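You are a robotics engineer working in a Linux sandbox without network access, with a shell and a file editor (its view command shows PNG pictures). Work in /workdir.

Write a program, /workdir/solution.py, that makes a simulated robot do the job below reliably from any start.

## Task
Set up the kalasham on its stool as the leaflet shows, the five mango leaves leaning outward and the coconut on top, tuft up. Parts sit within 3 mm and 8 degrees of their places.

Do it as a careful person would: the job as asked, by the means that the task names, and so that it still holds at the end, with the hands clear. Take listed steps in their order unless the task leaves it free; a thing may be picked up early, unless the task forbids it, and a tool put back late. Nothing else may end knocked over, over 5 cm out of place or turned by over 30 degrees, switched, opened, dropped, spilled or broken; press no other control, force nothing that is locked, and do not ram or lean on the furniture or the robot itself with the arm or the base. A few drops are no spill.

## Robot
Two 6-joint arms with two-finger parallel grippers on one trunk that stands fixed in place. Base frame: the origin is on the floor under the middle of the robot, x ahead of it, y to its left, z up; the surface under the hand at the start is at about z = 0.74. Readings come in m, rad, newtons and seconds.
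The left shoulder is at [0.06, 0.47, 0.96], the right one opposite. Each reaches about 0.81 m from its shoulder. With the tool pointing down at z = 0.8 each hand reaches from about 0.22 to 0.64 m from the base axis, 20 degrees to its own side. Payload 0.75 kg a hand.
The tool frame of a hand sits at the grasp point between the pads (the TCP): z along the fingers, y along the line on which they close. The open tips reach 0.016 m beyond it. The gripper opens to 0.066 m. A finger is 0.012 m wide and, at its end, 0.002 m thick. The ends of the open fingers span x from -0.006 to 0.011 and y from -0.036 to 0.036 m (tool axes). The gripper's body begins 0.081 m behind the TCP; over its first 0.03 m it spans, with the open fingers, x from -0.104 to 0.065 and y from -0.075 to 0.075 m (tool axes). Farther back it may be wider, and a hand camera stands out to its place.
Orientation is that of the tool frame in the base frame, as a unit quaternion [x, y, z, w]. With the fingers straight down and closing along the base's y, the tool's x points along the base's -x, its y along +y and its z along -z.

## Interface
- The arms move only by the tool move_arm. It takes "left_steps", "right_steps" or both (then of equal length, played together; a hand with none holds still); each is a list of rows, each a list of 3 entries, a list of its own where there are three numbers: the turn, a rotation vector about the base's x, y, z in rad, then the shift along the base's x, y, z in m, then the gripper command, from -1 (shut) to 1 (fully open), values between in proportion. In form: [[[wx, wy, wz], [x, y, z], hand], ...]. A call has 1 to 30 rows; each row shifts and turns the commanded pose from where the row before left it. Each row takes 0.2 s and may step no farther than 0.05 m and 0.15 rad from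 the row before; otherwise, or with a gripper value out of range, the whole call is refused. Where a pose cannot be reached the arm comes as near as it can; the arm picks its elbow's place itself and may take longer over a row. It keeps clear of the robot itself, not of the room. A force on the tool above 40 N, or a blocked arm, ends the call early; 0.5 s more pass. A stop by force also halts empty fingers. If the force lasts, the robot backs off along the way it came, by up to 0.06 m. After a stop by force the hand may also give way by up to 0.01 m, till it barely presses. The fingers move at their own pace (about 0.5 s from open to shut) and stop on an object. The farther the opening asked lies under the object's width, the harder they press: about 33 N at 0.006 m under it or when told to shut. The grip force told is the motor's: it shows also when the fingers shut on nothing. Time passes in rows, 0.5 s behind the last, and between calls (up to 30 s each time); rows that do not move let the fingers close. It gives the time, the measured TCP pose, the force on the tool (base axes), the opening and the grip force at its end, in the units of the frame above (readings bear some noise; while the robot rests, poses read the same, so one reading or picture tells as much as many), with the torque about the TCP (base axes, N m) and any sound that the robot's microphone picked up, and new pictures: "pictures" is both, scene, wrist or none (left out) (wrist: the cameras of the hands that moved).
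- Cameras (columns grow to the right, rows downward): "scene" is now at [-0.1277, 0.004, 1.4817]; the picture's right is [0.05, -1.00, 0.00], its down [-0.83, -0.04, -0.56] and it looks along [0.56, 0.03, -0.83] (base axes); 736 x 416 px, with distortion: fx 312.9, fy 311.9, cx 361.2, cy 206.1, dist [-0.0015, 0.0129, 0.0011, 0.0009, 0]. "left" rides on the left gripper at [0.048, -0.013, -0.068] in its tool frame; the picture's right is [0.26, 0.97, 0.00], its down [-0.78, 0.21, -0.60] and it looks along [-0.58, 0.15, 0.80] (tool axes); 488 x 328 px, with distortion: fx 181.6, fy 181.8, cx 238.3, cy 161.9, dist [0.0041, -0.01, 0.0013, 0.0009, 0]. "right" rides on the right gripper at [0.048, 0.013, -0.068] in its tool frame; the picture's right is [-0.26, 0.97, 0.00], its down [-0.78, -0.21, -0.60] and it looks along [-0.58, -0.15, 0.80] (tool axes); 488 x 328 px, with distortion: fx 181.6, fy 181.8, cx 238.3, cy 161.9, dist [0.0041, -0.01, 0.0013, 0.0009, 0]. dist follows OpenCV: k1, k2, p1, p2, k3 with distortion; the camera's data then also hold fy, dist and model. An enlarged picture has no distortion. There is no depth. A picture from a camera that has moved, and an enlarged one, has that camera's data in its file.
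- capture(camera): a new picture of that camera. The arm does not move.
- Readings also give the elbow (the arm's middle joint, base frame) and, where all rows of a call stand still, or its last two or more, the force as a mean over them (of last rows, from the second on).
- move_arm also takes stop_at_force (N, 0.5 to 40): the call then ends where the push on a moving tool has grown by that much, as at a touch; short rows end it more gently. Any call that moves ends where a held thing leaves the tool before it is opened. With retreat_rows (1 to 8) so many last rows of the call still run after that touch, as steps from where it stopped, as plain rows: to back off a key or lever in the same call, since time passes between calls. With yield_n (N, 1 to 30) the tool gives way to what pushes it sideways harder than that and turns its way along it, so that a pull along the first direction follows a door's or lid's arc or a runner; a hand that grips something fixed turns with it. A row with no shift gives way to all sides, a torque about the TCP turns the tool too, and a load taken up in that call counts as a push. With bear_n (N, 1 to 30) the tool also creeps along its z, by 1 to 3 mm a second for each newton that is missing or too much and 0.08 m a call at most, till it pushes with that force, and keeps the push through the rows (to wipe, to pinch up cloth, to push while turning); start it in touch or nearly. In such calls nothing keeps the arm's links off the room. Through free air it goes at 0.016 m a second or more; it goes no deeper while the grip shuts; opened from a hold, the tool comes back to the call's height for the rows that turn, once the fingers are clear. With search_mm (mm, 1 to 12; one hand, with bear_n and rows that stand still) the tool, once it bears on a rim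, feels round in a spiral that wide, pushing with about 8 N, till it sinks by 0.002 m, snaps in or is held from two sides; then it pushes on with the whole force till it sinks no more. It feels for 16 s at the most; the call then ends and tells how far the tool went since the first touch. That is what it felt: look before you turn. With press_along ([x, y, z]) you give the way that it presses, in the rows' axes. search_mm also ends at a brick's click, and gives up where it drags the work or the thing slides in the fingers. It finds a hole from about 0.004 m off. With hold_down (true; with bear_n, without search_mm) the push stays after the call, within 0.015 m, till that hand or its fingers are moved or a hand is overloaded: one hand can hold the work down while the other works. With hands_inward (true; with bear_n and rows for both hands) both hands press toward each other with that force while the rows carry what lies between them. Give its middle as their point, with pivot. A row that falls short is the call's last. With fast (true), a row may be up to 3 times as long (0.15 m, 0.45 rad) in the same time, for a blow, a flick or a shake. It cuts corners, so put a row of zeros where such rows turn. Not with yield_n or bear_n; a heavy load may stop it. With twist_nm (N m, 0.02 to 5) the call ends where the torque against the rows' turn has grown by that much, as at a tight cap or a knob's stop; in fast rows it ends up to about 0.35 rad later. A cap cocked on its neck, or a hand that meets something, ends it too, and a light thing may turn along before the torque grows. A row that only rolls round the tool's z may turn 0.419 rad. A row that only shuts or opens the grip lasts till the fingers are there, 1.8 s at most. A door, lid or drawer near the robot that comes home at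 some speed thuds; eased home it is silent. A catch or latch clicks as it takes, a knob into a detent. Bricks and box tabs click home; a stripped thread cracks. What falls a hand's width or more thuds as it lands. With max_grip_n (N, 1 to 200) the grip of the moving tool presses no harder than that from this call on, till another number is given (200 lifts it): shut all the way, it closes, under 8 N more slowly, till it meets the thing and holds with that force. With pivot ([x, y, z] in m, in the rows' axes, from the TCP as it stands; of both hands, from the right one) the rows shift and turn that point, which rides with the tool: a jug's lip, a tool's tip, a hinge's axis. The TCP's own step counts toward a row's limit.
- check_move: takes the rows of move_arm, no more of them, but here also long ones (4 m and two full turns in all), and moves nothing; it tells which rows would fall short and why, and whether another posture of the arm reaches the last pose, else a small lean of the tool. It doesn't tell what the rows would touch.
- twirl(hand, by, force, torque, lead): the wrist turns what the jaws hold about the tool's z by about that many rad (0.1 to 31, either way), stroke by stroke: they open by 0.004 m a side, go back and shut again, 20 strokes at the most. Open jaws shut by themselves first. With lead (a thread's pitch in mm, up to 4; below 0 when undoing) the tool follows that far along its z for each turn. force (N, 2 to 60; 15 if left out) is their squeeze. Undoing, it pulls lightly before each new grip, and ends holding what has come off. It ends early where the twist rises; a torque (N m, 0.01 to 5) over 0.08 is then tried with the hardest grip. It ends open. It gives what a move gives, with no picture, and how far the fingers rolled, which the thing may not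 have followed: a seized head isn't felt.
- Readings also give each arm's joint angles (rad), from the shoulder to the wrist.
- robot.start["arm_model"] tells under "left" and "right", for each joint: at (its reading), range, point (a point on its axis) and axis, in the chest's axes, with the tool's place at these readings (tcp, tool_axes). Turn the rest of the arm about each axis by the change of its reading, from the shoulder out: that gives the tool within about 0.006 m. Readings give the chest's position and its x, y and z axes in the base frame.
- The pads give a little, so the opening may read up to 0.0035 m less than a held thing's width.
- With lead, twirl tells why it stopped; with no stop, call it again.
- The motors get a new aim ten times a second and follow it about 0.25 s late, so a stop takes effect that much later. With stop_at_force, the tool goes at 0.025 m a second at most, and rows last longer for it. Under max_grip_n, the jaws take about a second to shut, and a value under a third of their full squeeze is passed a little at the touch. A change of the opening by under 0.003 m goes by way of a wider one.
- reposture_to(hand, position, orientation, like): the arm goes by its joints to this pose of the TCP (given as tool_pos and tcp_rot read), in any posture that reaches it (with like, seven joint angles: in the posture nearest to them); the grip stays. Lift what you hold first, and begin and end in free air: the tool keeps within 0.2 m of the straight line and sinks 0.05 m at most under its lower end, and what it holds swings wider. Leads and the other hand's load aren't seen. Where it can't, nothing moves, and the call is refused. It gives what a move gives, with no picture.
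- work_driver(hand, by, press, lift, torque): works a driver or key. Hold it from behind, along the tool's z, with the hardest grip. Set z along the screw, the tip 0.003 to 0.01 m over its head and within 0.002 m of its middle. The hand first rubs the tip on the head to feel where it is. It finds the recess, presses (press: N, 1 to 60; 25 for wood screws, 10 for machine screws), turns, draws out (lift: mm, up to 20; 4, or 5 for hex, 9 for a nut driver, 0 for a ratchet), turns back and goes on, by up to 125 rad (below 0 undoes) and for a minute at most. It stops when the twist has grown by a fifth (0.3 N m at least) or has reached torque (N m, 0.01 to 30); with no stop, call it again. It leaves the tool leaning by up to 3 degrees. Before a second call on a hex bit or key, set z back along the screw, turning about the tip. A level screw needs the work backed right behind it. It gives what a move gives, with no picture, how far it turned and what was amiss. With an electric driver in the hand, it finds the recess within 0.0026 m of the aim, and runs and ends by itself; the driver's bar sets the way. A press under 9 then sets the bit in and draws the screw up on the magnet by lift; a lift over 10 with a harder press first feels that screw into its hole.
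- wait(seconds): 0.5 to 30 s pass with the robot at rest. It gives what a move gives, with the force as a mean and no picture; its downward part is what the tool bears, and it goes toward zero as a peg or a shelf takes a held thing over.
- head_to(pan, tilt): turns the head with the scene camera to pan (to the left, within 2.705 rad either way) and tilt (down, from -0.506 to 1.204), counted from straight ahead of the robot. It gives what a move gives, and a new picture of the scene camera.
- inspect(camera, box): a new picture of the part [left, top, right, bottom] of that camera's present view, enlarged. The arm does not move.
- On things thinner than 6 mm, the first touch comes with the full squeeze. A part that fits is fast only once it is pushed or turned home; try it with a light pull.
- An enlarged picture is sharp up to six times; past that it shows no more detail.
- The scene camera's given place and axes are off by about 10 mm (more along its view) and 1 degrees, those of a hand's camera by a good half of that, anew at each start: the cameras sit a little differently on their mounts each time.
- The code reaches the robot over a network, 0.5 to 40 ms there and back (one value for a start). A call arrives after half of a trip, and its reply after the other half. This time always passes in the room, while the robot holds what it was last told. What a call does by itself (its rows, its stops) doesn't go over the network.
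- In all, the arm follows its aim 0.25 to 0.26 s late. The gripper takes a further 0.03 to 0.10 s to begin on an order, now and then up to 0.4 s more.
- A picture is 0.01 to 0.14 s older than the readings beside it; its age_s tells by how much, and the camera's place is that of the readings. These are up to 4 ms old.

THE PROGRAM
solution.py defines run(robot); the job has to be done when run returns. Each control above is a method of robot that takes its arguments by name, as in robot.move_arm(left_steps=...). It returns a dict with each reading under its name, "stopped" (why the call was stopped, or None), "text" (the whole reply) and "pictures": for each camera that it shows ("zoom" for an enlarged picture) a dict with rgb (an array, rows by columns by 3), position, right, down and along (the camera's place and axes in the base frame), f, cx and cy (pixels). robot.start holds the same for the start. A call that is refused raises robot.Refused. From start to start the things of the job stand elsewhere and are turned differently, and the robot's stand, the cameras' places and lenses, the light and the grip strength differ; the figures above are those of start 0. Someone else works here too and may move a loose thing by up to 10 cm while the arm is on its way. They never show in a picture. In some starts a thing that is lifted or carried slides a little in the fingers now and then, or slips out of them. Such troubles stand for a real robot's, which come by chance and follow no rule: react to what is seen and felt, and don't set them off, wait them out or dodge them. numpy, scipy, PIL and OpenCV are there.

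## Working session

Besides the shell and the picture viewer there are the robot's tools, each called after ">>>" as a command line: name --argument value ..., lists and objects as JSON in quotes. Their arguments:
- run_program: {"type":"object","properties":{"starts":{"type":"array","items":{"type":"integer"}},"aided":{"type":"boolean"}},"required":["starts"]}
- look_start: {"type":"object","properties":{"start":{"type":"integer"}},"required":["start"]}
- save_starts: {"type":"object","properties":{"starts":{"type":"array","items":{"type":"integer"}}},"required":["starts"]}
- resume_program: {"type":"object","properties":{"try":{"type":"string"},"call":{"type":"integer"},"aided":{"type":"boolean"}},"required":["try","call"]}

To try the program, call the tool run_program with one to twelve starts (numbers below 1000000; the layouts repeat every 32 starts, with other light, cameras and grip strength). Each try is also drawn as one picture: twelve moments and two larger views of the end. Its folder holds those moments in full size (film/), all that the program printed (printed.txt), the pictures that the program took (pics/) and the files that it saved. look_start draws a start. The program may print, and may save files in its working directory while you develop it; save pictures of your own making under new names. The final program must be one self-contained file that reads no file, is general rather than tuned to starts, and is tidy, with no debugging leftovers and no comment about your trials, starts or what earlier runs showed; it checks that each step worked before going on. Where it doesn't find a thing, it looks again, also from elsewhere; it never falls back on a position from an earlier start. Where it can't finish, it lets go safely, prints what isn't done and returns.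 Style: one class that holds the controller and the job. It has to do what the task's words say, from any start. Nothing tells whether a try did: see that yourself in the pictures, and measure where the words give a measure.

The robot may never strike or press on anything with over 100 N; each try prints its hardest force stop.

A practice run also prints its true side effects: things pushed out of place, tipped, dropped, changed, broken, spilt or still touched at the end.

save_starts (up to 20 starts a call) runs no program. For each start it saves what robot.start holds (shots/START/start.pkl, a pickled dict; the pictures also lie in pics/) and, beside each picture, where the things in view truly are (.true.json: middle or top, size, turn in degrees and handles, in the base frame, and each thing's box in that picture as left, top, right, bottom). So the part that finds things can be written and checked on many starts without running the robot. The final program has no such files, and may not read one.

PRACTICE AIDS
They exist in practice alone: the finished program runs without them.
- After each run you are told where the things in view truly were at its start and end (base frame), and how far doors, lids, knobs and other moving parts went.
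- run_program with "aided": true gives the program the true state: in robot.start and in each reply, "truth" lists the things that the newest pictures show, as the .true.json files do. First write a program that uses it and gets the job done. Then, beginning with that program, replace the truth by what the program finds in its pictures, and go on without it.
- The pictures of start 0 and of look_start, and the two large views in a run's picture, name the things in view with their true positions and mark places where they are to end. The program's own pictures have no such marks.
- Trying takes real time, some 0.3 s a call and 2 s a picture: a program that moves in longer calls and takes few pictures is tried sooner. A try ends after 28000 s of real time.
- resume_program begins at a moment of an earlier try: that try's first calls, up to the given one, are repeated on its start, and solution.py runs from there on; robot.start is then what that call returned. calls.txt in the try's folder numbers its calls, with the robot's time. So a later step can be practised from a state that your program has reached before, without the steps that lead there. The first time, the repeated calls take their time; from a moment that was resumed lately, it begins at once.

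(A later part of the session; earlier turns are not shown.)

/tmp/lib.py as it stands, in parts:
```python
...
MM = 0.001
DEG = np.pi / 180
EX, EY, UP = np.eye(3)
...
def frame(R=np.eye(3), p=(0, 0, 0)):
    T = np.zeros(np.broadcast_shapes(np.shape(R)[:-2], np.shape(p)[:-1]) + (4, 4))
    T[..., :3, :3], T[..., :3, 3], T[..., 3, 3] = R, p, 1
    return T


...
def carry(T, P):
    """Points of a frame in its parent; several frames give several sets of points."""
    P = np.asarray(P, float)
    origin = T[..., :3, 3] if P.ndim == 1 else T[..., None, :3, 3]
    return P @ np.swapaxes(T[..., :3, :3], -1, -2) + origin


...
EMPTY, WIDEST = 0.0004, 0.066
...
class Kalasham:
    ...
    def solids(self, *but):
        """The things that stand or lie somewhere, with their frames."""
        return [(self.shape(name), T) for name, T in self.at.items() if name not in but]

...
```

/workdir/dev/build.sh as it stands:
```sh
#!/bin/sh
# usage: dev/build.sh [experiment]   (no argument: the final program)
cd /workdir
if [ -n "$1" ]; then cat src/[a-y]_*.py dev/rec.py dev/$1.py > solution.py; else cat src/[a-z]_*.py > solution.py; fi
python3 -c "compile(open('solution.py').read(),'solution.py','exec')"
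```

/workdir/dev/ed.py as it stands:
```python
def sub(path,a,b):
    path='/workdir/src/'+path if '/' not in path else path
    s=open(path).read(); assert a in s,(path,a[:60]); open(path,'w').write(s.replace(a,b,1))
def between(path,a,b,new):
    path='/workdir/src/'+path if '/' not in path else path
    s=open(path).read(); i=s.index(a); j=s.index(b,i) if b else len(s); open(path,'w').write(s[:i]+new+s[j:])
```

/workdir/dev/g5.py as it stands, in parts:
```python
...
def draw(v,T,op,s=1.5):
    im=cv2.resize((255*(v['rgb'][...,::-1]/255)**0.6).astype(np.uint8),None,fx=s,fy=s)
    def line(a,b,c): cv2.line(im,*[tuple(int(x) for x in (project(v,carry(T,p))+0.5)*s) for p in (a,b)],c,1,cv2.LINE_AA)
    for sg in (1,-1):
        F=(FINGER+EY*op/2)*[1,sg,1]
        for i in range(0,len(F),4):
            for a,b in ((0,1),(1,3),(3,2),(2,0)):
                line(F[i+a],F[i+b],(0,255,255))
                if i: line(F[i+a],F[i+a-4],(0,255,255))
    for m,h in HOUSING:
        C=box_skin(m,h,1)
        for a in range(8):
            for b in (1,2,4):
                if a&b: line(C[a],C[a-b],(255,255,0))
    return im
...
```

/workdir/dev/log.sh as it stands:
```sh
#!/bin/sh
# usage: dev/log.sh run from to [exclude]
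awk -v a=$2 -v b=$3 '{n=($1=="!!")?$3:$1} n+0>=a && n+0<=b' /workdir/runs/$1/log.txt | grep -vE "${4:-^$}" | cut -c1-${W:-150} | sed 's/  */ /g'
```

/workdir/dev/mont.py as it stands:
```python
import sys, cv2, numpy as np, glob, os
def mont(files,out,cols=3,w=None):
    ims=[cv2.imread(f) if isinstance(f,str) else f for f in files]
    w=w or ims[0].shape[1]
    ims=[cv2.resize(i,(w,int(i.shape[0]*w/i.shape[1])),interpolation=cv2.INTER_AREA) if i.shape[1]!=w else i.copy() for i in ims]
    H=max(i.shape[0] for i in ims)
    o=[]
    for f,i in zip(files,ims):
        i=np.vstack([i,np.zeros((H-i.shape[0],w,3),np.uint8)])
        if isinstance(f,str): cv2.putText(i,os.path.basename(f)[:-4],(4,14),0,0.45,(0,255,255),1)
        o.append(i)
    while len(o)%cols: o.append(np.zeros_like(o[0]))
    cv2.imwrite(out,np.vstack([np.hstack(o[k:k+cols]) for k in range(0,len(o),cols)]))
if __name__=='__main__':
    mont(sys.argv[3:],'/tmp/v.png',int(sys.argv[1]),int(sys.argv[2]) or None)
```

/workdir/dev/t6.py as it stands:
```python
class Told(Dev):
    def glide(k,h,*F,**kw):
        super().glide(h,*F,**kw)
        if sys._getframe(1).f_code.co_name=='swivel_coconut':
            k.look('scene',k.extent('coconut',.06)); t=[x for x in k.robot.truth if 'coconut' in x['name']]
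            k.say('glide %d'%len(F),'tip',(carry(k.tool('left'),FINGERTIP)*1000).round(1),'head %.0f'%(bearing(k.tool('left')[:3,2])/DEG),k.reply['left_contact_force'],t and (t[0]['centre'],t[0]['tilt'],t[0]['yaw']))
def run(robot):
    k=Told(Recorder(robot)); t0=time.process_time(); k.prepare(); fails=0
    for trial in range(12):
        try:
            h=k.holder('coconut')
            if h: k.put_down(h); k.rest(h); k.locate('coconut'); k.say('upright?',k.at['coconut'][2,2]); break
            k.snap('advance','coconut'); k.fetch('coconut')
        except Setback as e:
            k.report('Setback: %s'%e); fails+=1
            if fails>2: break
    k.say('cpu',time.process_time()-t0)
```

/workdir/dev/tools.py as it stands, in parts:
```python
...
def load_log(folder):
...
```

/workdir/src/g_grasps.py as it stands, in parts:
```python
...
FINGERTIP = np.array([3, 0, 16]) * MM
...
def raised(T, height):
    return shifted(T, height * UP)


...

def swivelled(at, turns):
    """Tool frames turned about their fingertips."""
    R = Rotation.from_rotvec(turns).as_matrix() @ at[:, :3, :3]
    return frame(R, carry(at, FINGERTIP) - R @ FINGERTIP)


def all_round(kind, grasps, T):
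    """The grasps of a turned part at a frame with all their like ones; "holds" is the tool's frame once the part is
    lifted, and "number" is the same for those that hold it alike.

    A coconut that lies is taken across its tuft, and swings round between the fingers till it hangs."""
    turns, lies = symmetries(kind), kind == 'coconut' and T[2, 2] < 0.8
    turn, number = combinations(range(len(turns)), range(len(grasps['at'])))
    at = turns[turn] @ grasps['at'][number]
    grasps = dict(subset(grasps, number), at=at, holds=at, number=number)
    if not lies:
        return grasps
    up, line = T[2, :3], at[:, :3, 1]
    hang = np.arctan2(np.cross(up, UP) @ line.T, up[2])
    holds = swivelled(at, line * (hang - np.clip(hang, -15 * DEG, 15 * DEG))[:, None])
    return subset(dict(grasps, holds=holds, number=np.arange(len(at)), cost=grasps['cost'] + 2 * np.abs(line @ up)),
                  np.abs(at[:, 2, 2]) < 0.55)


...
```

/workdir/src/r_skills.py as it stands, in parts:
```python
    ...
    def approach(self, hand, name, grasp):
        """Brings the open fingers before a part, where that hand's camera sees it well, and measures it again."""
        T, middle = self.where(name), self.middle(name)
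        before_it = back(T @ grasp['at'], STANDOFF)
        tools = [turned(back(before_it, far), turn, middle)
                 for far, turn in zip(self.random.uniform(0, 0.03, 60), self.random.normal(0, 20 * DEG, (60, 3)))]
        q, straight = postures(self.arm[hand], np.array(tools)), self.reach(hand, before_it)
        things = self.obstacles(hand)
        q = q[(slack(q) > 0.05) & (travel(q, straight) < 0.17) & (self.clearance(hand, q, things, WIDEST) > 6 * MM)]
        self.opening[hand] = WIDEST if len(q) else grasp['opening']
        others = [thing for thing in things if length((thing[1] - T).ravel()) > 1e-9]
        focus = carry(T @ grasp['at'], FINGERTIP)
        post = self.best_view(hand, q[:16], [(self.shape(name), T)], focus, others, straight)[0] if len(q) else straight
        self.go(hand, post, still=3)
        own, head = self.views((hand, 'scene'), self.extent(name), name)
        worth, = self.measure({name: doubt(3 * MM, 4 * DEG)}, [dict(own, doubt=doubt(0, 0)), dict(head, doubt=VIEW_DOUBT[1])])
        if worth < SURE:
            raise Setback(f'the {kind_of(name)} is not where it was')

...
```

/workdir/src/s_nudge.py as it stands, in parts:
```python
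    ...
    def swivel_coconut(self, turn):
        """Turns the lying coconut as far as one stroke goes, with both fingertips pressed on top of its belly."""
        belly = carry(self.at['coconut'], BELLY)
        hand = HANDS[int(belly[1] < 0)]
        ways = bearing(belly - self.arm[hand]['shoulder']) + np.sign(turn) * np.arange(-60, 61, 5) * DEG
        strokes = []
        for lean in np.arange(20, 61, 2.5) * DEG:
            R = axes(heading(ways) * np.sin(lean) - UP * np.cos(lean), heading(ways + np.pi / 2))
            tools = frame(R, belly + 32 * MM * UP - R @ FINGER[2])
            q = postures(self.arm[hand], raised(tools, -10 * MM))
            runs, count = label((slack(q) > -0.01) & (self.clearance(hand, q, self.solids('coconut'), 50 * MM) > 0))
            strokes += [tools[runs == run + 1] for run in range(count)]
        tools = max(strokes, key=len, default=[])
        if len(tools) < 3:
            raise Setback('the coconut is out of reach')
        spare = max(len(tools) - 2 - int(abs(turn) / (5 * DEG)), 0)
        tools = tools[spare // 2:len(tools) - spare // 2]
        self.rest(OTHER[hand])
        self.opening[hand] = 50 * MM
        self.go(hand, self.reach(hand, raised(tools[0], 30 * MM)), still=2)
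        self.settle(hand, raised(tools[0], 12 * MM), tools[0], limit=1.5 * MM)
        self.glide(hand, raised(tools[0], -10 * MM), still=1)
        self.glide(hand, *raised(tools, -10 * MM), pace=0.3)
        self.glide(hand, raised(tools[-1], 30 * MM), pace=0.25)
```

>>> run_program --starts '[99,106,121,119]' --aided true

```text
start 99: the program ran to its end; ended at 523 s after 202 calls; force stops 0; side effects: none; picture: runs/026_start99/film.png
truly, at the start (base frame, m): kalasham stool middle [0.384, -0.091, 0.764], turned -12.0 degrees; brass pot ring middle [0.441, 0.104, 0.76], turned -50.0 degrees; kalasham pot middle [0.579, -0.094, 0.798], turned 23.0 degrees; marigold ring middle [0.417, 0.245, 0.757], turned -102.0 degrees; brass leaf collar middle [0.437, -0.274, 0.765], turned 98.0 degrees; enamel mango leaf middle [0.582, -0.518, 0.741], turned -5.0 degrees; enamel mango leaf middle [0.356, -0.242, 0.746], turned -125.0 degrees; enamel mango leaf middle [0.631, -0.332, 0.746], turned -73.0 degrees; enamel mango leaf middle [0.473, -0.523, 0.741], turned -126.0 degrees; enamel mango leaf middle [0.441, -0.437, 0.746], turned -40.0 degrees; turmeric coconut middle [0.741, 0.202, 0.773], turned 74.0 degrees; red felt board middle [0.487, -0.067, 0.753], turned -88.0 degrees
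truly, at the end (base frame, m): kalasham stool middle [0.384, -0.091, 0.764], turned -12.0 degrees; brass pot ring middle [0.441, 0.104, 0.76], turned -50.0 degrees; kalasham pot middle [0.579, -0.094, 0.798], turned 23.0 degrees; marigold ring middle [0.417, 0.245, 0.757], turned -102.0 degrees; brass leaf collar middle [0.437, -0.274, 0.765], turned 98.0 degrees; enamel mango leaf middle [0.582, -0.518, 0.741], turned -5.0 degrees; enamel mango leaf middle [0.356, -0.242, 0.746], turned -131.0 degrees; enamel mango leaf middle [0.631, -0.332, 0.746], turned -73.0 degrees; enamel mango leaf middle [0.473, -0.523, 0.741], turned -126.0 degrees; enamel mango leaf middle [0.441, -0.437, 0.746], turned -40.0 degrees; turmeric coconut middle [0.562, 0.246, 0.821], turned -56.0 degrees; red felt board middle [0.487, -0.067, 0.753], turned -88.0 degrees; kalasham leaflet middle [0.799, -0.118, 0.873], turned -95.0 degrees

start 106: the program ran to its end; ended at 526 s after 216 calls; force stops 0; side effects: none; picture: runs/026_start106/film.png
truly, at the start (base frame, m): kalasham stool middle [0.522, -0.005, 0.764], turned -91.0 degrees; brass pot ring middle [0.403, 0.178, 0.76], turned -95.0 degrees; kalasham pot middle [0.544, 0.152, 0.798], turned -128.0 degrees; marigold ring middle [0.366, 0.295, 0.757], turned -6.0 degrees; brass leaf collar middle [0.445, -0.159, 0.766], turned -91.0 degrees; enamel mango leaf middle [0.336, 0.02, 0.747], turned 8.0 degrees; enamel mango leaf middle [0.441, -0.352, 0.747], turned 58.0 degrees; enamel mango leaf middle [0.532, -0.107, 0.751], turned 134.0 degrees; enamel mango leaf middle [0.568, -0.365, 0.746], turned -113.0 degrees; enamel mango leaf middle [0.624, -0.237, 0.747], turned -106.0 degrees;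 turmeric coconut middle [0.802, 0.278, 0.773], turned 85.0 degrees; red felt board middle [0.492, -0.004, 0.753], turned -91.0 degrees
truly, at the end (base frame, m): kalasham stool middle [0.522, -0.005, 0.764], turned -91.0 degrees; brass pot ring middle [0.403, 0.178, 0.76], turned -95.0 degrees; kalasham pot middle [0.544, 0.152, 0.798], turned -128.0 degrees; marigold ring middle [0.366, 0.295, 0.757], turned -6.0 degrees; brass leaf collar middle [0.445, -0.159, 0.766], turned -91.0 degrees; enamel mango leaf middle [0.336, 0.02, 0.747], turned 8.0 degrees; enamel mango leaf middle [0.441, -0.352, 0.747], turned 58.0 degrees; enamel mango leaf middle [0.532, -0.107, 0.751], turned 134.0 degrees; enamel mango leaf middle [0.568, -0.365, 0.746], turned -113.0 degrees; enamel mango leaf middle [0.624, -0.237, 0.747], turned -106.0 degrees; turmeric coconut middle [0.807, 0.29, 0.773], turned 118.0 degrees; kalasham leaflet middle [0.785, -0.063, 0.873], turned -92.0 degrees; red felt board middle [0.492, -0.004, 0.753], turned -91.0 degrees

start 121: the program ran to its end; ended at 652 s after 239 calls; force stops 0; side effects: none; picture: runs/026_start121/film.png
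truly, at the start (base frame, m): kalasham stool middle [0.345, -0.005, 0.764], turned 85.0 degrees; brass pot ring middle [0.304, 0.155, 0.76], turned -122.0 degrees; kalasham pot middle [0.513, 0.106, 0.798], turned -1.0 degrees; marigold ring middle [0.318, 0.316, 0.757], turned 30.0 degrees; brass leaf collar middle [0.28, -0.165, 0.763], turned -97.0 degrees; enamel mango leaf middle [0.413, -0.163, 0.762], turned -129.0 degrees; enamel mango leaf middle [0.368, -0.368, 0.746], turned -70.0 degrees; enamel mango leaf middle [0.52, -0.025, 0.751], turned 170.0 degrees; enamel mango leaf middle [0.557, -0.303, 0.75], turned 6.0 degrees; enamel mango leaf middle [0.486, -0.398, 0.747], turned 82.0 degrees; turmeric coconut middle [0.734, 0.322, 0.774], turned 40.0 degrees; red felt board middle [0.45, -0.01, 0.753], turned -90.0 degrees; kalasham leaflet middle [0.757, -0.082, 0.873], turned -95.0 degrees
truly, at the end (base frame, m): kalasham stool middle [0.345, -0.005, 0.764], turned 85.0 degrees; brass pot ring middle [0.304, 0.155, 0.76], turned -122.0 degrees; kalasham pot middle [0.513, 0.106, 0.798], turned -1.0 degrees; marigold ring middle [0.318, 0.316, 0.757], turned 30.0 degrees; brass leaf collar middle [0.28, -0.165, 0.763], turned -97.0 degrees; enamel mango leaf middle [0.413, -0.163, 0.762], turned -129.0 degrees; enamel mango leaf middle [0.368, -0.368, 0.746], turned -70.0 degrees; enamel mango leaf middle [0.52, -0.025, 0.751], turned 170.0 degrees; enamel mango leaf middle [0.557, -0.303, 0.75], turned 6.0 degrees; enamel mango leaf middle [0.486, -0.398, 0.747], turned 82.0 degrees; turmeric coconut middle [0.734, 0.365, 0.773], turned 113.0 degrees; kalasham leaflet middle [0.757, -0.082, 0.873], turned -95.0 degrees

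start 119: the program ran to its end; ended at 190 s after 73 calls; force stops 0; side effects: none; picture: runs/026_start119/film.png
truly, at the start (base frame, m): kalasham stool middle [0.473, -0.053, 0.764], turned -165.0 degrees; brass pot ring middle [0.324, -0.01, 0.757], turned -170.0 degrees; kalasham pot middle [0.576, 0.12, 0.798], turned -90.0 degrees; marigold ring middle [0.416, 0.281, 0.757], turned 133.0 degrees; brass leaf collar middle [0.418, -0.229, 0.765], turned -90.0 degrees; enamel mango leaf middle [0.436, -0.338, 0.751], turned 159.0 degrees; enamel mango leaf middle [0.606, 0.024, 0.751], turned -139.0 degrees; enamel mango leaf middle [0.596, -0.214, 0.751], turned 46.0 degrees; enamel mango leaf middle [0.454, -0.436, 0.747], turned 152.0 degrees; enamel mango leaf middle [0.54, -0.5, 0.741], turned -174.0 degrees; turmeric coconut middle [0.621, 0.472, 0.773], turned -17.0 degrees; red felt board middle [0.505, -0.054, 0.753], turned -90.0 degrees
truly, at the end (base frame, m): kalasham stool middle [0.473, -0.053, 0.764], turned -165.0 degrees; brass pot ring middle [0.324, -0.01, 0.757], turned -170.0 degrees; kalasham pot middle [0.576, 0.12, 0.798], turned -90.0 degrees; marigold ring middle [0.416, 0.281, 0.757], turned 133.0 degrees; brass leaf collar middle [0.418, -0.229, 0.765], turned -90.0 degrees; enamel mango leaf middle [0.436, -0.338, 0.751], turned 159.0 degrees; enamel mango leaf middle [0.606, 0.024, 0.751], turned -139.0 degrees; enamel mango leaf middle [0.596, -0.214, 0.751], turned 46.0 degrees; enamel mango leaf middle [0.454, -0.436, 0.747], turned 152.0 degrees; enamel mango leaf middle [0.54, -0.5, 0.741], turned -174.0 degrees; turmeric coconut middle [0.592, 0.255, 0.82], turned -105.0 degrees; red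 felt board middle [0.505, -0.054, 0.753], turned -90.0 degrees; kalasham leaflet middle [0.792, -0.063, 0.873], turned -89.0 degrees
```

```bash
cd /workdir; for s in 99 106 121; do echo == $s; grep -E "glide|SETB|!!|load|grip|upright" runs/026_start$s/log.txt | cut -c1-150 | sed 's/  */ /g' | head -34; done; echo; dev/log.sh 026_start119 45 80
```

```text
== 99
 60 151s glide 1 tip [725.6 196.4 818.5] head -57 [-9.6, 2.9, 7.7] ([0.741, 0.202, 0.773], 108, 74.0)
 63 164s glide 15 tip [730.1 207.4 815.9] head 13 [-10.6, 8.1, 6.7] ([0.736, 0.206, 0.777], 98, 86.0)
 65 166s glide 1 tip [727.1 204.5 846.8] head 12 [13.4, -8.5, -4.3] ([0.743, 0.205, 0.773], 108, 84.0)
 73 187s glide 1 tip [728.1 196.4 818.6] head -52 [-8.6, 3.5, 7.6] ([0.743, 0.205, 0.773], 108, 84.0)
 76 197s glide 13 tip [731.5 205.8 815.9] head 7 [-12.1, 7.8, 5.7] ([0.739, 0.206, 0.776], 101, 87.0)
 78 199s glide 1 tip [727.5 203.6 841.9] head 7 [2.4, -1.1, -3.5] ([0.744, 0.206, 0.774], 109, 85.0)
 86 220s glide 1 tip [730.1 196. 819.2] head -52 [-5.0, 1.8, 7.0] ([0.744, 0.206, 0.773], 108, 85.0)
 89 231s glide 13 tip [733.6 205.2 816.7] head 8 [-11.4, 7.8, 5.0] ([0.742, 0.207, 0.775], 104, 90.0)
 91 233s glide 1 tip [728.9 203.3 843.2] head 8 [1.2, 0.1, -4.1] ([0.746, 0.207, 0.774], 109, 89.0)
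 101 257s glide 1 tip [730.4 197.3 819.2] head -52 [-8.4, 2.5, 5.5] ([0.746, 0.207, 0.773], 108, 89.0)
 104 268s glide 13 tip [733.6 204.8 817.4] head 8 [-12.1, 8.7, 4.5] ([0.745, 0.208, 0.774], 107, 90.0)
 106 270s glide 1 tip [730.7 203.4 846.6] head 8 [3.0, -1.9, -3.6] ([0.746, 0.208, 0.773], 108, 90.0)
 114 291s glide 1 tip [731.4 195.1 818.7] head -52 [4.7, -1.5, 5.6] ([0.746, 0.208, 0.773], 108, 90.0)
 117 301s glide 13 tip [735.8 205.3 816.5] head 8 [-11.7, 8.3, 6.0] ([0.744, 0.209, 0.775], 105, 94.0)
 119 303s glide 1 tip [730.7 203.8 843.8] head 8 [3.1, -2.3, -3.8] ([0.746, 0.209, 0.773], 108, 93.0)
 127 324s glide 1 tip [732. 194.5 818.5] head -52 [-4.0, 0.7, 6.6] ([0.746, 0.209, 0.773], 108, 93.0)
 130 335s glide 13 tip [738.9 213.4 818.5] head 8 [-10.8, 8.1, 6.8] ([0.738, 0.226, 0.777], 102, 116.0)
 132 337s glide 1 tip [732. 201.2 848.5] head 7 [15.2, -8.7, -4.3] ([0.75, 0.214, 0.774], 109, 113.0)
 140 359s glide 1 tip [738.2 190.8 819.4] head -52 [-12.4, 4.1, 6.4] ([0.749, 0.216, 0.774], 109, 113.0)
 143 371s glide 13 tip [744.5 208.4 818.1] head 8 [-10.7, 9.4, 5.3] ([0.737, 0.227, 0.775], 106, 128.0)
 145 373s glide 1 tip [738.5 198. 850.1] head 7 [14.3, -9.4, -4.5] ([0.744, 0.222, 0.774], 109, 126.0)
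 153 395s glide 1 tip [735.5 194.8 818.9] head -52 [-2.7, -0.4, 6.6] ([0.742, 0.224, 0.773], 108, 127.0)
 156 406s glide 13 tip [742.6 213.6 819.8] head 8 [-8.3, 8.1, 7.3] ([0.728, 0.238, 0.774], 109, 155.0)
 158 408s glide 1 tip [734.8 202.8 846.3] head 8 [4.5, -2.8, -4.7] ([0.731, 0.237, 0.774], 109, 154.0)
 166 431s glide 1 tip [731.5 209.4 820. ] head -55 [-10.6, 2.5, 8.8] ([0.737, 0.235, 0.774], 109, 154.0)
 169 444s glide 15 tip [729.5 205.9 819.7] head 12 [-12.5, 6.6, 6.7] ([0.727, 0.232, 0.774], 108, -177.0)
 171 446s glide 1 tip [727.3 208.7 848.3] head 13 [10.9, -6.5, -3.6] ([0.726, 0.232, 0.773], 108, -177.0)
 180 469s glide 1 tip [736.7 200.2 818.3] head -41 [-8.2, 0.7, 8.5] ([0.726, 0.231, 0.774], 107, -176.0)
 183 479s glide 9 tip [741. 205.2 818.6] head -3 [-7.7, 5.4, 7.2] ([0.718, 0.229, 0.773], 108, -155.0)
 185 481s glide 1 tip [737. 206.2 845.2] head -2 [10.3, -5.7, -4.3] ([0.718, 0.229, 0.773], 108, -155.0)
 197 508s grip left miss [0.1 0.5 0.6] -> [ 0.9 -0.1 0.6] w 28.0 F 25.8 lean 50
 200 513s load coconut 0.72 0.81/86 0.72/123 tries 3 shift [ 8.2 0. -9.2] turn [ 2. -11. -1.] w 27.6 err[0 1 1] tilt 26/27
!! call 202 stopped in row 9 (left hand): the held thing left the tool; the commanded pose is now the measured one []
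 202 523s SETBACK Setback: the left arm stopped: stopped in row 9 (left hand): the held thing left the tool; the commanded pose is now the measured o
== 106
 60 146s glide 1 tip [787. 271.3 817.9] head -35 [-8.1, 1.6, 7.1] ([0.803, 0.278, 0.773], 108, 85.0)
 63 156s glide 9 tip [788.1 277.4 817.3] head 5 [-10.1, 6.2, 7.2] ([0.798, 0.28, 0.777], 99, 87.0)
 65 158s glide 1 tip [784.9 274.3 845.6] head 4 [15.2, -6.5, -4.8] ([0.804, 0.279, 0.774], 109, 90.0)
 74 182s glide 1 tip [787.9 272.1 817.6] head -30 [-11.0, 1.7, 6.2] ([0.804, 0.279, 0.773], 108, 89.0)
 77 190s glide 7 tip [789.5 276.8 816.8] head -0 [-12.3, 6.9, 6.7] ([0.8, 0.281, 0.776], 101, 90.0)
 79 192s glide 1 tip [784.8 273.2 841.5] head -1 [-0.3, -0.2, -4.8] ([0.805, 0.28, 0.774], 109, 92.0)
 89 217s glide 1 tip [789.7 271.3 817.6] head -30 [-12.6, 1.7, 6.1] ([0.805, 0.28, 0.773], 108, 92.0)
 92 225s glide 7 tip [790.6 276.5 817. ] head -0 [-8.2, 4.4, 5.5] ([0.801, 0.281, 0.776], 102, 92.0)
 94 227s glide 1 tip [787.3 273.4 847.9] head -0 [8.2, -3.8, -4.8] ([0.806, 0.281, 0.774], 109, 94.0)
 103 251s glide 1 tip [789.5 272.1 818.1] head -30 [-10.9, 0.5, 6.0] ([0.806, 0.281, 0.773], 108, 94.0)
 106 260s glide 7 tip [791. 276.6 817.1] head -1 [-8.7, 6.2, 7.0] ([0.803, 0.282, 0.775], 103, 96.0)
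 108 262s glide 1 tip [788.4 274.1 847.3] head -1 [15.2, -6.2, -5.7] ([0.807, 0.282, 0.774], 109, 97.0)
 117 285s glide 1 tip [791.4 272. 818.4] head -30 [-12.3, 1.0, 7.8] ([0.807, 0.282, 0.773], 108, 97.0)
 120 294s glide 7 tip [792.4 275.5 818.6] head -1 [-9.3, 6.4, 6.1] ([0.806, 0.283, 0.774], 106, 98.0)
 122 296s glide 1 tip [790.1 273.6 847.4] head -1 [14.0, -5.7, -5.4] ([0.807, 0.283, 0.773], 108, 99.0)
 130 318s glide 1 tip [792.3 270.8 818.2] head -30 [-11.8, 1.8, 7.7] ([0.808, 0.283, 0.773], 108, 99.0)
 133 326s glide 7 tip [793.9 276.5 817.7] head -0 [-10.8, 5.5, 6.6] ([0.807, 0.285, 0.774], 106, 102.0)
 135 328s glide 1 tip [790.1 274.5 846.2] head -1 [14.5, -6.8, -6.3] ([0.808, 0.285, 0.773], 108, 103.0)
 144 352s glide 1 tip [793. 271. 818.7] head -30 [-3.8, 0.5, 5.8] ([0.808, 0.284, 0.773], 108, 103.0)
 147 361s glide 7 tip [794.1 276.5 817.8] head -0 [-5.2, 4.2, 5.3] ([0.806, 0.286, 0.774], 107, 107.0)
 149 363s glide 1 tip [790.9 274.9 845.9] head -0 [13.7, -7.1, -5.3] ([0.807, 0.287, 0.773], 108, 107.0)
 157 384s glide 1 tip [792.4 271.7 818.8] head -30 [-6.0, 0.8, 6.1] ([0.807, 0.287, 0.773], 108, 107.0)
 160 393s glide 7 tip [793.8 276.6 817.9] head -1 [-5.4, 3.4, 5.7] ([0.806, 0.287, 0.774], 107, 109.0)
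 162 395s glide 1 tip [790.4 275.6 846. ] head -0 [14.0, -6.4, -5.9] ([0.807, 0.288, 0.773], 108, 110.0)
 172 421s glide 1 tip [792.7 271.7 819.1] head -30 [-13.7, 2.5, 7.6] ([0.808, 0.287, 0.773], 108, 110.0)
 175 430s glide 7 tip [793.5 275.7 817.9] head -0 [-8.6, 6.0, 7.3] ([0.806, 0.288, 0.774], 106, 113.0)
 177 432s glide 1 tip [791.1 275.1 845.9] head -0 [14.4, -6.6, -5.8] ([0.808, 0.289, 0.773], 108, 113.0)
 186 455s glide 1 tip [793. 271.2 819.3] head -30 [-12.4, 1.6, 7.7] ([0.808, 0.288, 0.773], 108, 113.0)
 189 464s glide 7 tip [794.2 275.7 817.8] head -1 [-9.8, 5.1, 6.1] ([0.807, 0.289, 0.774], 107, 116.0)
 191 466s glide 1 tip [789.6 275.9 843.7] head 0 [11.9, -5.2, -4.9] ([0.807, 0.29, 0.773], 108, 116.0)
 199 486s glide 1 tip [794.5 272. 818.9] head -25 [-13.5, 2.7, 6.4] ([0.807, 0.289, 0.773], 108, 116.0)
 201 491s glide 5 tip [795.5 275.3 817.8] head -5 [-12.6, 7.1, 5.6] ([0.807, 0.29, 0.773], 108, 117.0)
 203 493s glide 1 tip [792.8 273.3 848.9] head -5 [10.1, -4.1, -4.2] ([0.807, 0.29, 0.773], 108, 116.0)
 211 515s glide 1 tip [793.7 270.6 819.6] head -30 [-9.8, 0.1, 7.1] ([0.808, 0.289, 0.774], 108, 117.0)
== 121
 59 156s glide 1 tip [715.6 324.6 817.7] head -67 [1.7, -0.3, 5.1] ([0.734, 0.32, 0.773], 108, 36.0)
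 63 174s glide 23 tip [717.3 338.5 815.7] head 43 [-13.7, 6.7, 4.1] ([0.734, 0.32, 0.773], 108, 36.0)
 65 176s glide 1 tip [716.2 333.8 852.3] head 43 [15.4, -5.9, -3.1] ([0.734, 0.321, 0.773], 108, 37.0)
 73 199s glide 1 tip [713.6 320. 814. ] head -68 [-14.7, 0.6, 7.2] ([0.734, 0.321, 0.773], 108, 37.0)
 77 217s glide 23 tip [722. 343.7 817.7] head 43 [-12.9, 7.4, 5.4] ([0.717, 0.335, 0.785], 82, 122.0)
 79 219s glide 1 tip [714.8 331.9 843.4] head 43 [8.6, -3.8, -3.4] ([0.743, 0.318, 0.774], 109, 7.0)
 88 243s glide 1 tip [723.6 308.9 814.7] head -63 [5.1, -1.0, 4.0] ([0.742, 0.32, 0.774], 109, 19.0)
 92 259s glide 21 tip [727.9 329.5 815.9] head 37 [-12.7, 8.0, 4.7] ([0.721, 0.325, 0.783], 83, 136.0)
 94 261s glide 1 tip [722. 320.6 844.7] head 37 [5.6, -2.3, -3.5] ([0.738, 0.331, 0.774], 109, 61.0)
 105 291s glide 1 tip [719.8 319.8 814. ] head -62 [-12.7, 0.5, 4.8] ([0.738, 0.331, 0.773], 108, 62.0)
 109 306s glide 21 tip [721.7 338.4 812.6] head 38 [-3.6, 2.6, 2.7] ([0.732, 0.33, 0.777], 98, 85.0)
 111 308s glide 1 tip [720.1 332.2 845.5] head 38 [8.6, -3.2, -4.3] ([0.739, 0.333, 0.774], 109, 63.0)
 121 333s glide 1 tip [724. 325.9 818.3] head -61 [-2.9, 0.1, 7.6] ([0.739, 0.333, 0.773], 108, 64.0)
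 125 348s glide 21 tip [724.5 339.9 812.4] head 38 [-15.2, 6.5, 3.5] ([0.735, 0.333, 0.775], 103, 78.0)
 127 350s glide 1 tip [721.2 333.4 843. ] head 38 [4.9, -1.4, -4.5] ([0.739, 0.335, 0.774], 109, 68.0)
 137 376s glide 1 tip [722.2 320.2 814.5] head -62 [-4.8, -0.1, 5.3] ([0.739, 0.335, 0.773], 108, 69.0)
 141 391s glide 21 tip [725.5 340.4 812.5] head 38 [-14.6, 6.5, 3.9] ([0.736, 0.334, 0.775], 103, 81.0)
 143 393s glide 1 tip [723.4 333.3 845.8] head 38 [14.8, -6.0, -2.1] ([0.739, 0.336, 0.773], 108, 71.0)
 154 420s glide 1 tip [721.6 322. 814.7] head -62 [-12.4, 0.4, 6.9] ([0.739, 0.336, 0.773], 108, 71.0)
 158 435s glide 21 tip [726.1 341.2 811.5] head 38 [-13.2, 7.5, 4.5] ([0.733, 0.334, 0.777], 98, 97.0)
 160 437s glide 1 tip [721.2 333.8 839.3] head 38 [0.9, -0.2, -4.0] ([0.739, 0.338, 0.774], 109, 74.0)
 169 460s glide 1 tip [723.2 321.7 815.1] head -62 [5.0, -1.2, 4.8] ([0.739, 0.338, 0.773], 108, 76.0)
 173 476s glide 21 tip [729.7 345.1 817.6] head 38 [-11.6, 6.7, 5.7] ([0.718, 0.349, 0.78], 91, 122.0)
 175 478s glide 1 tip [723.3 337.2 842.3] head 39 [0.9, -0.3, -4.6] ([0.728, 0.356, 0.774], 109, 105.0)
 186 507s glide 1 tip [713.2 343.6 816.5] head -66 [3.7, -0.6, 3.8] ([0.728, 0.356, 0.773], 108, 106.0)
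 190 523s glide 23 tip [714.2 357.8 814.7] head 44 [-15.2, 6.5, 3.4] ([0.728, 0.356, 0.773], 108, 106.0)
 192 525s glide 1 tip [713.4 354.2 852.3] head 45 [-2.0, 0.6, -3.9] ([0.728, 0.356, 0.773], 108, 106.0)
 202 549s glide 1 tip [713.5 346. 817.8] head -64 [3.0, 0.1, 2.4] ([0.728, 0.356, 0.773], 108, 106.0)
 206 565s glide 23 tip [713.6 345.1 818.9] head 44 [-14.4, 4.8, 3.3] ([0.744, 0.351, 0.774], 108, 89.0)
 208 567s glide 1 tip [712.2 349.1 851.8] head 45 [-0.5, 0.7, -3.4] ([0.745, 0.351, 0.773], 108, 87.0)
 219 595s glide 1 tip [732.7 331.7 814.5] head -56 [7.7, -0.2, 5.9] ([0.745, 0.351, 0.773], 108, 87.0)
 222 608s glide 19 tip [738.2 352.4 815.4] head 34 [5.0, 0.1, 4.7] ([0.724, 0.357, 0.78], 91, 127.0)
 224 610s glide 1 tip [731.3 344.9 841. ] head 35 [1.6, -0.7, -4.2] ([0.734, 0.365, 0.774], 109, 110.0)
 233 634s glide 1 tip [718.7 348.4 815. ] head -60 [-7.4, -1.1, 5.5] ([0.734, 0.365, 0.773], 108, 111.0)

 48 114s calibrated True [-0.002 0.002 0. ]
 48 114s see coconut scene ['coconut 0.87 err[2 0 1] tilt 109/108']
 48 114s see pot scene ['pot 0.73 err[1 0 1] tilt 0/0']
 48 114s see collar scene ['collar 0.74 err[-1 1 1] tilt 2/0']
 48 114s see marigold scene ['marigold 0.81 err[2 0 0] tilt 1/0']
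 48 114s see ring scene ['ring 0.74 err[0 1 0] tilt 8/10']
 48 114s see leaf scene ['leaf1 0.84 err[ 0 -1 -1] tilt 55/55', 'leaf2 0.79 err[-2 0 2] tilt 66/66', 'leaf3 0.64 err[-17 4 15] tilt 67/66', '
 51 137s see coconut left ['coconut 0.86 err[2 0 0] tilt 108/108']
 51 137s approach left coconut w28 tip [ 10. -0. 122.] cost 0.0
 55 147s fit coconut 0.74 0.71/145 0.82/159 moved 1.4mm 1.1° err[2 1 0] tilt 109/108
 58 154s settle x2 [-0.4 -0.3 -2.2]
 60 157s grip left miss [ 0.2 0.6 -0.2] -> [-0. 0.7 -1. ] w 28.6 F 33.1 lean 4
 63 161s load coconut 0.76 0.79/78 0.79/145 tries 1 shift [10.7 0.2 -7.6] turn [ 0. -2. -0.] w 28.1 err[2 1 0] tilt 17/18
 63 161s put down left
 66 174s settle x1 [0.2 1.4 2.4]
 68 179s grip left miss [0.9 1.4 5. ] -> [1. 1.9 4.8] w 38.0 F 0.9 lean 13
 73 190s see coconut left ['coconut 0.84 err[0 0 2] tilt 1/1']
 73 190s upright? 0.9998957014632535
 73 190s cpu 32.6795511
```

```bash
cd /workdir; export OMP_NUM_THREADS=1 OPENBLAS_NUM_THREADS=1; dev/log.sh 026_start99 186 220; tail -n +198 runs/026_start99/calls.txt | cut -c1-200; cat > /tmp/a.py <<'EOF'
import sys; sys.path.insert(0,'/workdir/dev')
from tools import *
L=load_log('runs/026_start99')
for i in (200,201,202):
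    n,kw,r=L[i]; print(i,n,len(kw.get('left_steps',[])),r.get('left_tool_pos'),r.get('left_grip_width'),r.get('left_contact_force'),r.get('text','')[:300] if i==202 else '')
print(np.array([x[1] for x in L[202][1]['left_steps']])*1000)
EOF
python3 /tmp/a.py; python3 dev/mont.py 2 700 runs/026_start99/film/*1[01]* runs/026_start99/fits/0200* runs/026_start99/film/*12*; ls runs/026_start99/film
```

```text
 189 490s see coconut left ['coconut 0.86 err[1 0 0] tilt 108/108']
 189 490s approach left coconut w28 tip [ 8. -4. 114.] cost 0.4
 193 500s fit coconut 0.80 0.82/144 0.86/131 moved 1.7mm 0.5° err[0 2 1] tilt 109/108
 195 504s settle x1 [-0.7 -0.3 0.5]
 197 508s grip left miss [0.1 0.5 0.6] -> [ 0.9 -0.1 0.6] w 28.0 F 25.8 lean 50
 200 513s load coconut 0.72 0.81/86 0.72/123 tries 3 shift [ 8.2 0. -9.2] turn [ 2. -11. -1.] w 27.6 err[0 1 1] tilt 26/27
 200 513s put down left
!! call 202 stopped in row 9 (left hand): the held thing left the tool; the commanded pose is now the measured one []
 202 523s SETBACK Setback: the left arm stopped: stopped in row 9 (left hand): the held thing left the tool; the commanded pose is now the measured o
 202 523s cpu 67.863621892
198 512.6 s move_arm
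199 512.6 s inspect
200 512.6 s inspect
201 520.4 s move_arm
202 522.6 s move_arm
200 inspect 0 None None None 
201 move_arm 30 [0.5593, 0.2397, 0.9219] 0.0276 [12.1, -5.3, -3.9] 
202 move_arm 9 [0.5642, 0.2375, 0.9096] 0.0 [-1.9, 0.7, 1.4] clock: 522.6
left_tool_pos: [0.5642, 0.2375, 0.9096]
left_tcp_rot: [0.052, 0.97, 0.05, 0.231]
left_contact_force: [-1.9, 0.7, 1.4]
left_mean force: [0.61, 0.1, 8.84]
left_torque: [-0.1, -0.06, -0.03]
left_grip_width: 0.0
left_finger_force: 20.2
left_joint angles: [0.539, 0.52, 0.0, 1.405, -0.393, 0.
[[  0.074   0.446 -13.325]
 [  1.219   3.338 -14.347]
 [  0.296   0.632  -4.224]
 [  0.      0.      0.   ]
 [ -0.792  -2.309  -3.781]
 [ -1.205  -2.783  -3.978]
 [ -0.545  -1.269  -3.405]
 [  0.      0.      0.   ]
 [  0.      0.      0.   ]]
00_0s.png
01_32s.png
02_53s.png
03_78s.png
04_106s.png
05_147s.png
06_185s.png
07_220s.png
08_279s.png
09_359s.png
10_430s.png
11_523s.png[ WARN:0@0.065] global loadsave.cpp:275 findDecoder imread_('runs/026_start99/film/*12*'): can't open/read file: check file path/integrity
Traceback (most recent call last):
  File "/workdir/dev/mont.py", line 15, in <module>
    mont(sys.argv[3:],'/tmp/v.png',int(sys.argv[1]),int(sys.argv[2]) or None)
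    ~~~~^^^^^^^^^^^^^^^^^^^^^^^^^^^^^^^^^^^^^^^^^^^^^^^^^^^^^^^^^^^^^^^^^^^^^
  File "/workdir/dev/mont.py", line 5, in mont
    ims=[cv2.resize(i,(w,int(i.shape[0]*w/i.shape[1])),interpolation=cv2.INTER_AREA) if i.shape[1]!=w else i.copy() for i in ims]
                                                                                        ^^^^^^^
AttributeError: 'NoneType' object has no attribute 'shape'
```

View /tmp/v.png

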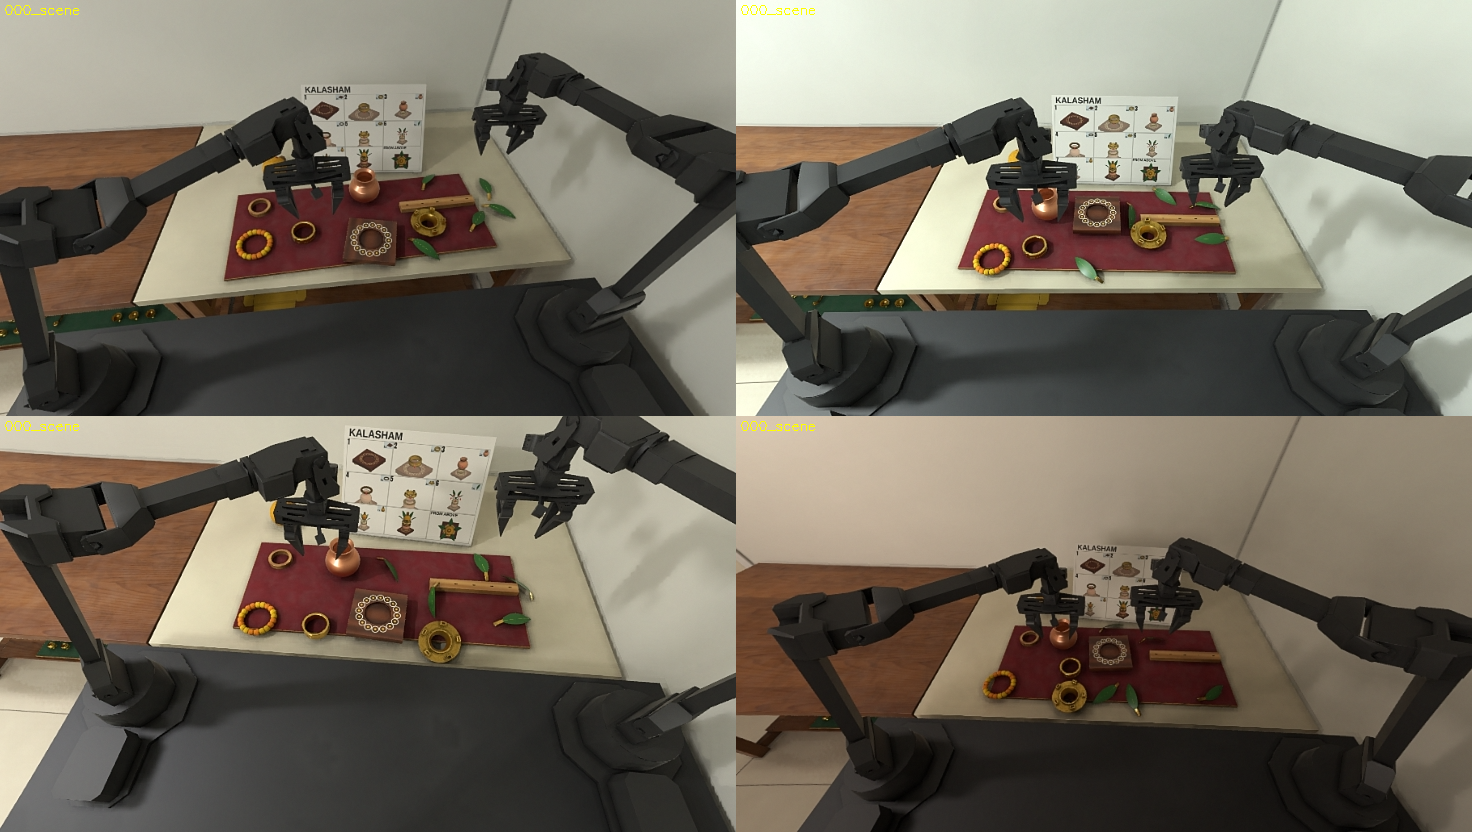

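```bash
cd /workdir; export OMP_NUM_THREADS=1 OPENBLAS_NUM_THREADS=1; python3 dev/mont.py 2 660 runs/026_start99/fits/0200* runs/026_start119/fits/0063* runs/026_start99/film/11* runs/026_start99/fits/0193*
```

```text
(no output)
```

View /tmp/v.png

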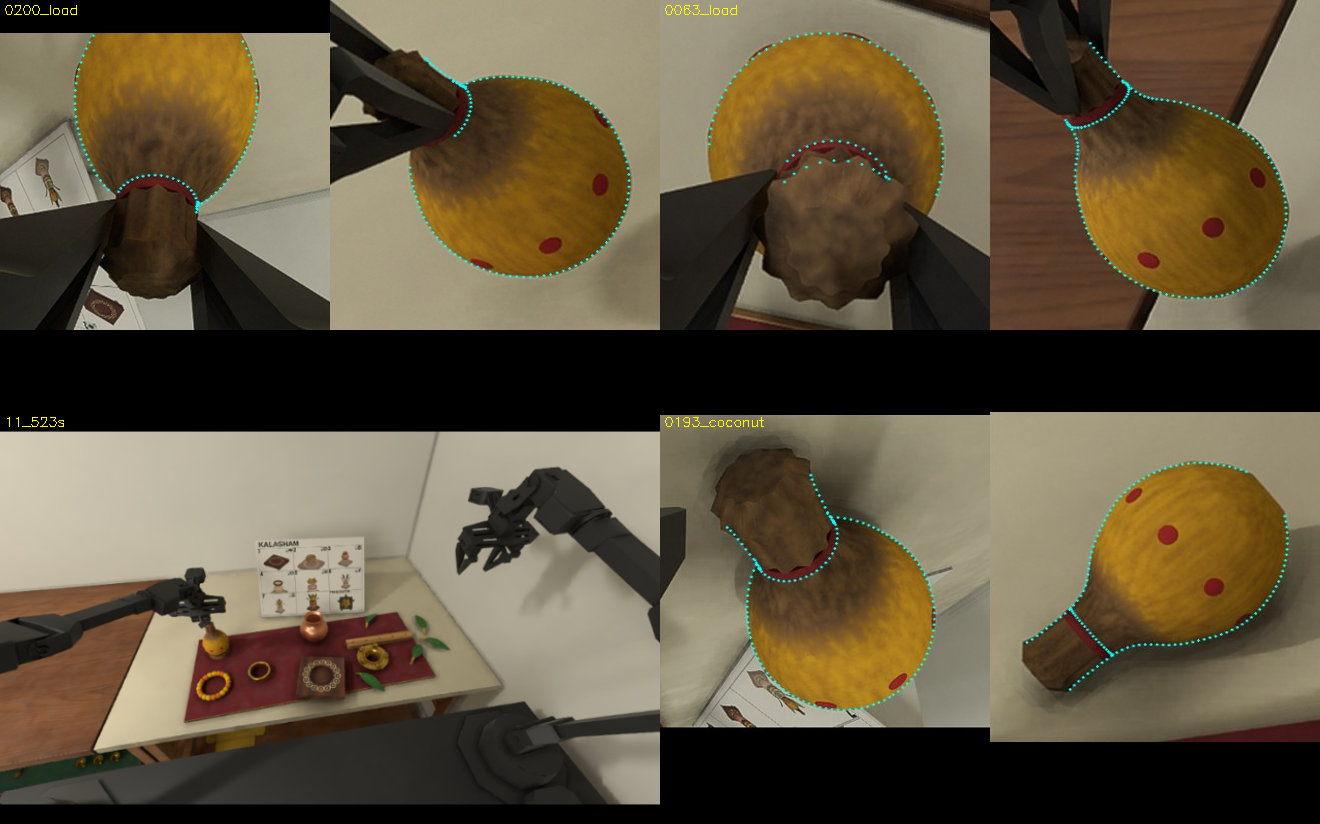

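```bash
cd /workdir; export OMP_NUM_THREADS=1 OPENBLAS_NUM_THREADS=1; cat > /tmp/ed9.py <<'EOF'
import sys; sys.path.insert(0,'/workdir/dev')
from ed import *
sub('g_grasps.py','''def swivelled(at, turns):
    """Tool frames turned about their fingertips."""
    R = Rotation.from_rotvec(turns).as_matrix() @ at[:, :3, :3]
    return frame(R, carry(at, FINGERTIP) - R @ FINGERTIP)''','''def swivelled(at, turns, point=FINGERTIP):
    """Tool frames turned about a point that rides with them."""
    R = Rotation.from_rotvec(turns).as_matrix() @ at[:, :3, :3]
    return frame(R, carry(at, point) - R @ point)''')
sub('g_grasps.py','''np.clip(hang, -15 * DEG, 15 * DEG))[:, None])''','''np.clip(hang, -18 * DEG, 18 * DEG))[:, None], FINGERTIP - 9 * MM * UP)''')
sub('s_nudge.py','belly + 32 * MM * UP','belly + 25 * MM * UP')
sub('s_nudge.py',"self.solids('coconut'), 50 * MM)","self.solids('coconut'), WIDEST)")
sub('s_nudge.py',"self.opening[hand] = 50 * MM","self.opening[hand] = WIDEST")
sub('s_nudge.py','''raised(tools[0], -10 * MM), still=1)
        self.glide(hand, *raised(tools, -10 * MM), pace=0.3)''','''raised(tools[0], -15 * MM), still=1)
        self.glide(hand, *raised(tools, -15 * MM), pace=0.4)''')
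sub('/workdir/dev/t6.py','range(12)','range(8)')
EOF
python3 /tmp/ed9.py; dev/build.sh t6
```

```text
(no output)
```

>>> run_program --starts '[106,121]' --aided true

```text
start 106: the program ran to its end; ended at 361 s after 153 calls; force stops 0; side effects: kalasham coconut is still touched; picture: runs/027_start106/film.png
truly, at the start (base frame, m): kalasham stool middle [0.522, -0.005, 0.764], turned -91.0 degrees; brass pot ring middle [0.403, 0.178, 0.76], turned -95.0 degrees; kalasham pot middle [0.544, 0.152, 0.798], turned -128.0 degrees; marigold ring middle [0.366, 0.295, 0.757], turned -6.0 degrees; brass leaf collar middle [0.445, -0.159, 0.766], turned -91.0 degrees; enamel mango leaf middle [0.336, 0.02, 0.747], turned 8.0 degrees; enamel mango leaf middle [0.441, -0.352, 0.747], turned 58.0 degrees; enamel mango leaf middle [0.532, -0.107, 0.751], turned 134.0 degrees; enamel mango leaf middle [0.568, -0.365, 0.746], turned -113.0 degrees; enamel mango leaf middle [0.624, -0.237, 0.747], turned -106.0 degrees; turmeric coconut middle [0.802, 0.278, 0.773], turned 85.0 degrees; red felt board middle [0.492, -0.004, 0.753], turned -91.0 degrees
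truly, at the end (base frame, m): kalasham stool middle [0.522, -0.005, 0.764], turned -91.0 degrees; brass pot ring middle [0.403, 0.178, 0.76], turned -95.0 degrees; kalasham pot middle [0.544, 0.152, 0.798], turned -128.0 degrees; marigold ring middle [0.366, 0.295, 0.757], turned -6.0 degrees; brass leaf collar middle [0.445, -0.159, 0.766], turned -91.0 degrees; enamel mango leaf middle [0.336, 0.02, 0.747], turned 8.0 degrees; enamel mango leaf middle [0.441, -0.352, 0.747], turned 58.0 degrees; enamel mango leaf middle [0.532, -0.107, 0.751], turned 134.0 degrees; enamel mango leaf middle [0.568, -0.365, 0.746], turned -113.0 degrees; enamel mango leaf middle [0.624, -0.237, 0.747], turned -106.0 degrees; turmeric coconut middle [0.75, 0.328, 0.823], turned -132.0 degrees; kalasham leaflet middle [0.785, -0.063, 0.873], turned -92.0 degrees; red felt board middle [0.492, -0.004, 0.753], turned -91.0 degrees

start 121: the program ran to its end; ended at 249 s after 102 calls; force stops 0; side effects: none; picture: runs/027_start121/film.png
truly, at the start (base frame, m): kalasham stool middle [0.345, -0.005, 0.764], turned 85.0 degrees; brass pot ring middle [0.304, 0.155, 0.76], turned -122.0 degrees; kalasham pot middle [0.513, 0.106, 0.798], turned -1.0 degrees; marigold ring middle [0.318, 0.316, 0.757], turned 30.0 degrees; brass leaf collar middle [0.28, -0.165, 0.763], turned -97.0 degrees; enamel mango leaf middle [0.413, -0.163, 0.762], turned -129.0 degrees; enamel mango leaf middle [0.368, -0.368, 0.746], turned -70.0 degrees; enamel mango leaf middle [0.52, -0.025, 0.751], turned 170.0 degrees; enamel mango leaf middle [0.557, -0.303, 0.75], turned 6.0 degrees; enamel mango leaf middle [0.486, -0.398, 0.747], turned 82.0 degrees; turmeric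 coconut middle [0.734, 0.322, 0.774], turned 40.0 degrees; red felt board middle [0.45, -0.01, 0.753], turned -90.0 degrees; kalasham leaflet middle [0.757, -0.082, 0.873], turned -95.0 degrees
truly, at the end (base frame, m): kalasham stool middle [0.345, -0.005, 0.764], turned 85.0 degrees; brass pot ring middle [0.304, 0.155, 0.76], turned -122.0 degrees; kalasham pot middle [0.513, 0.106, 0.798], turned -1.0 degrees; marigold ring middle [0.318, 0.316, 0.757], turned 30.0 degrees; brass leaf collar middle [0.28, -0.165, 0.763], turned -97.0 degrees; enamel mango leaf middle [0.413, -0.163, 0.762], turned -129.0 degrees; enamel mango leaf middle [0.368, -0.368, 0.746], turned -74.0 degrees; enamel mango leaf middle [0.52, -0.025, 0.751], turned 170.0 degrees; enamel mango leaf middle [0.557, -0.303, 0.75], turned 6.0 degrees; enamel mango leaf middle [0.486, -0.398, 0.747], turned 82.0 degrees; turmeric coconut middle [0.536, 0.301, 0.82], turned 167.0 degrees; red felt board middle [0.45, -0.01, 0.753], turned -90.0 degrees
```

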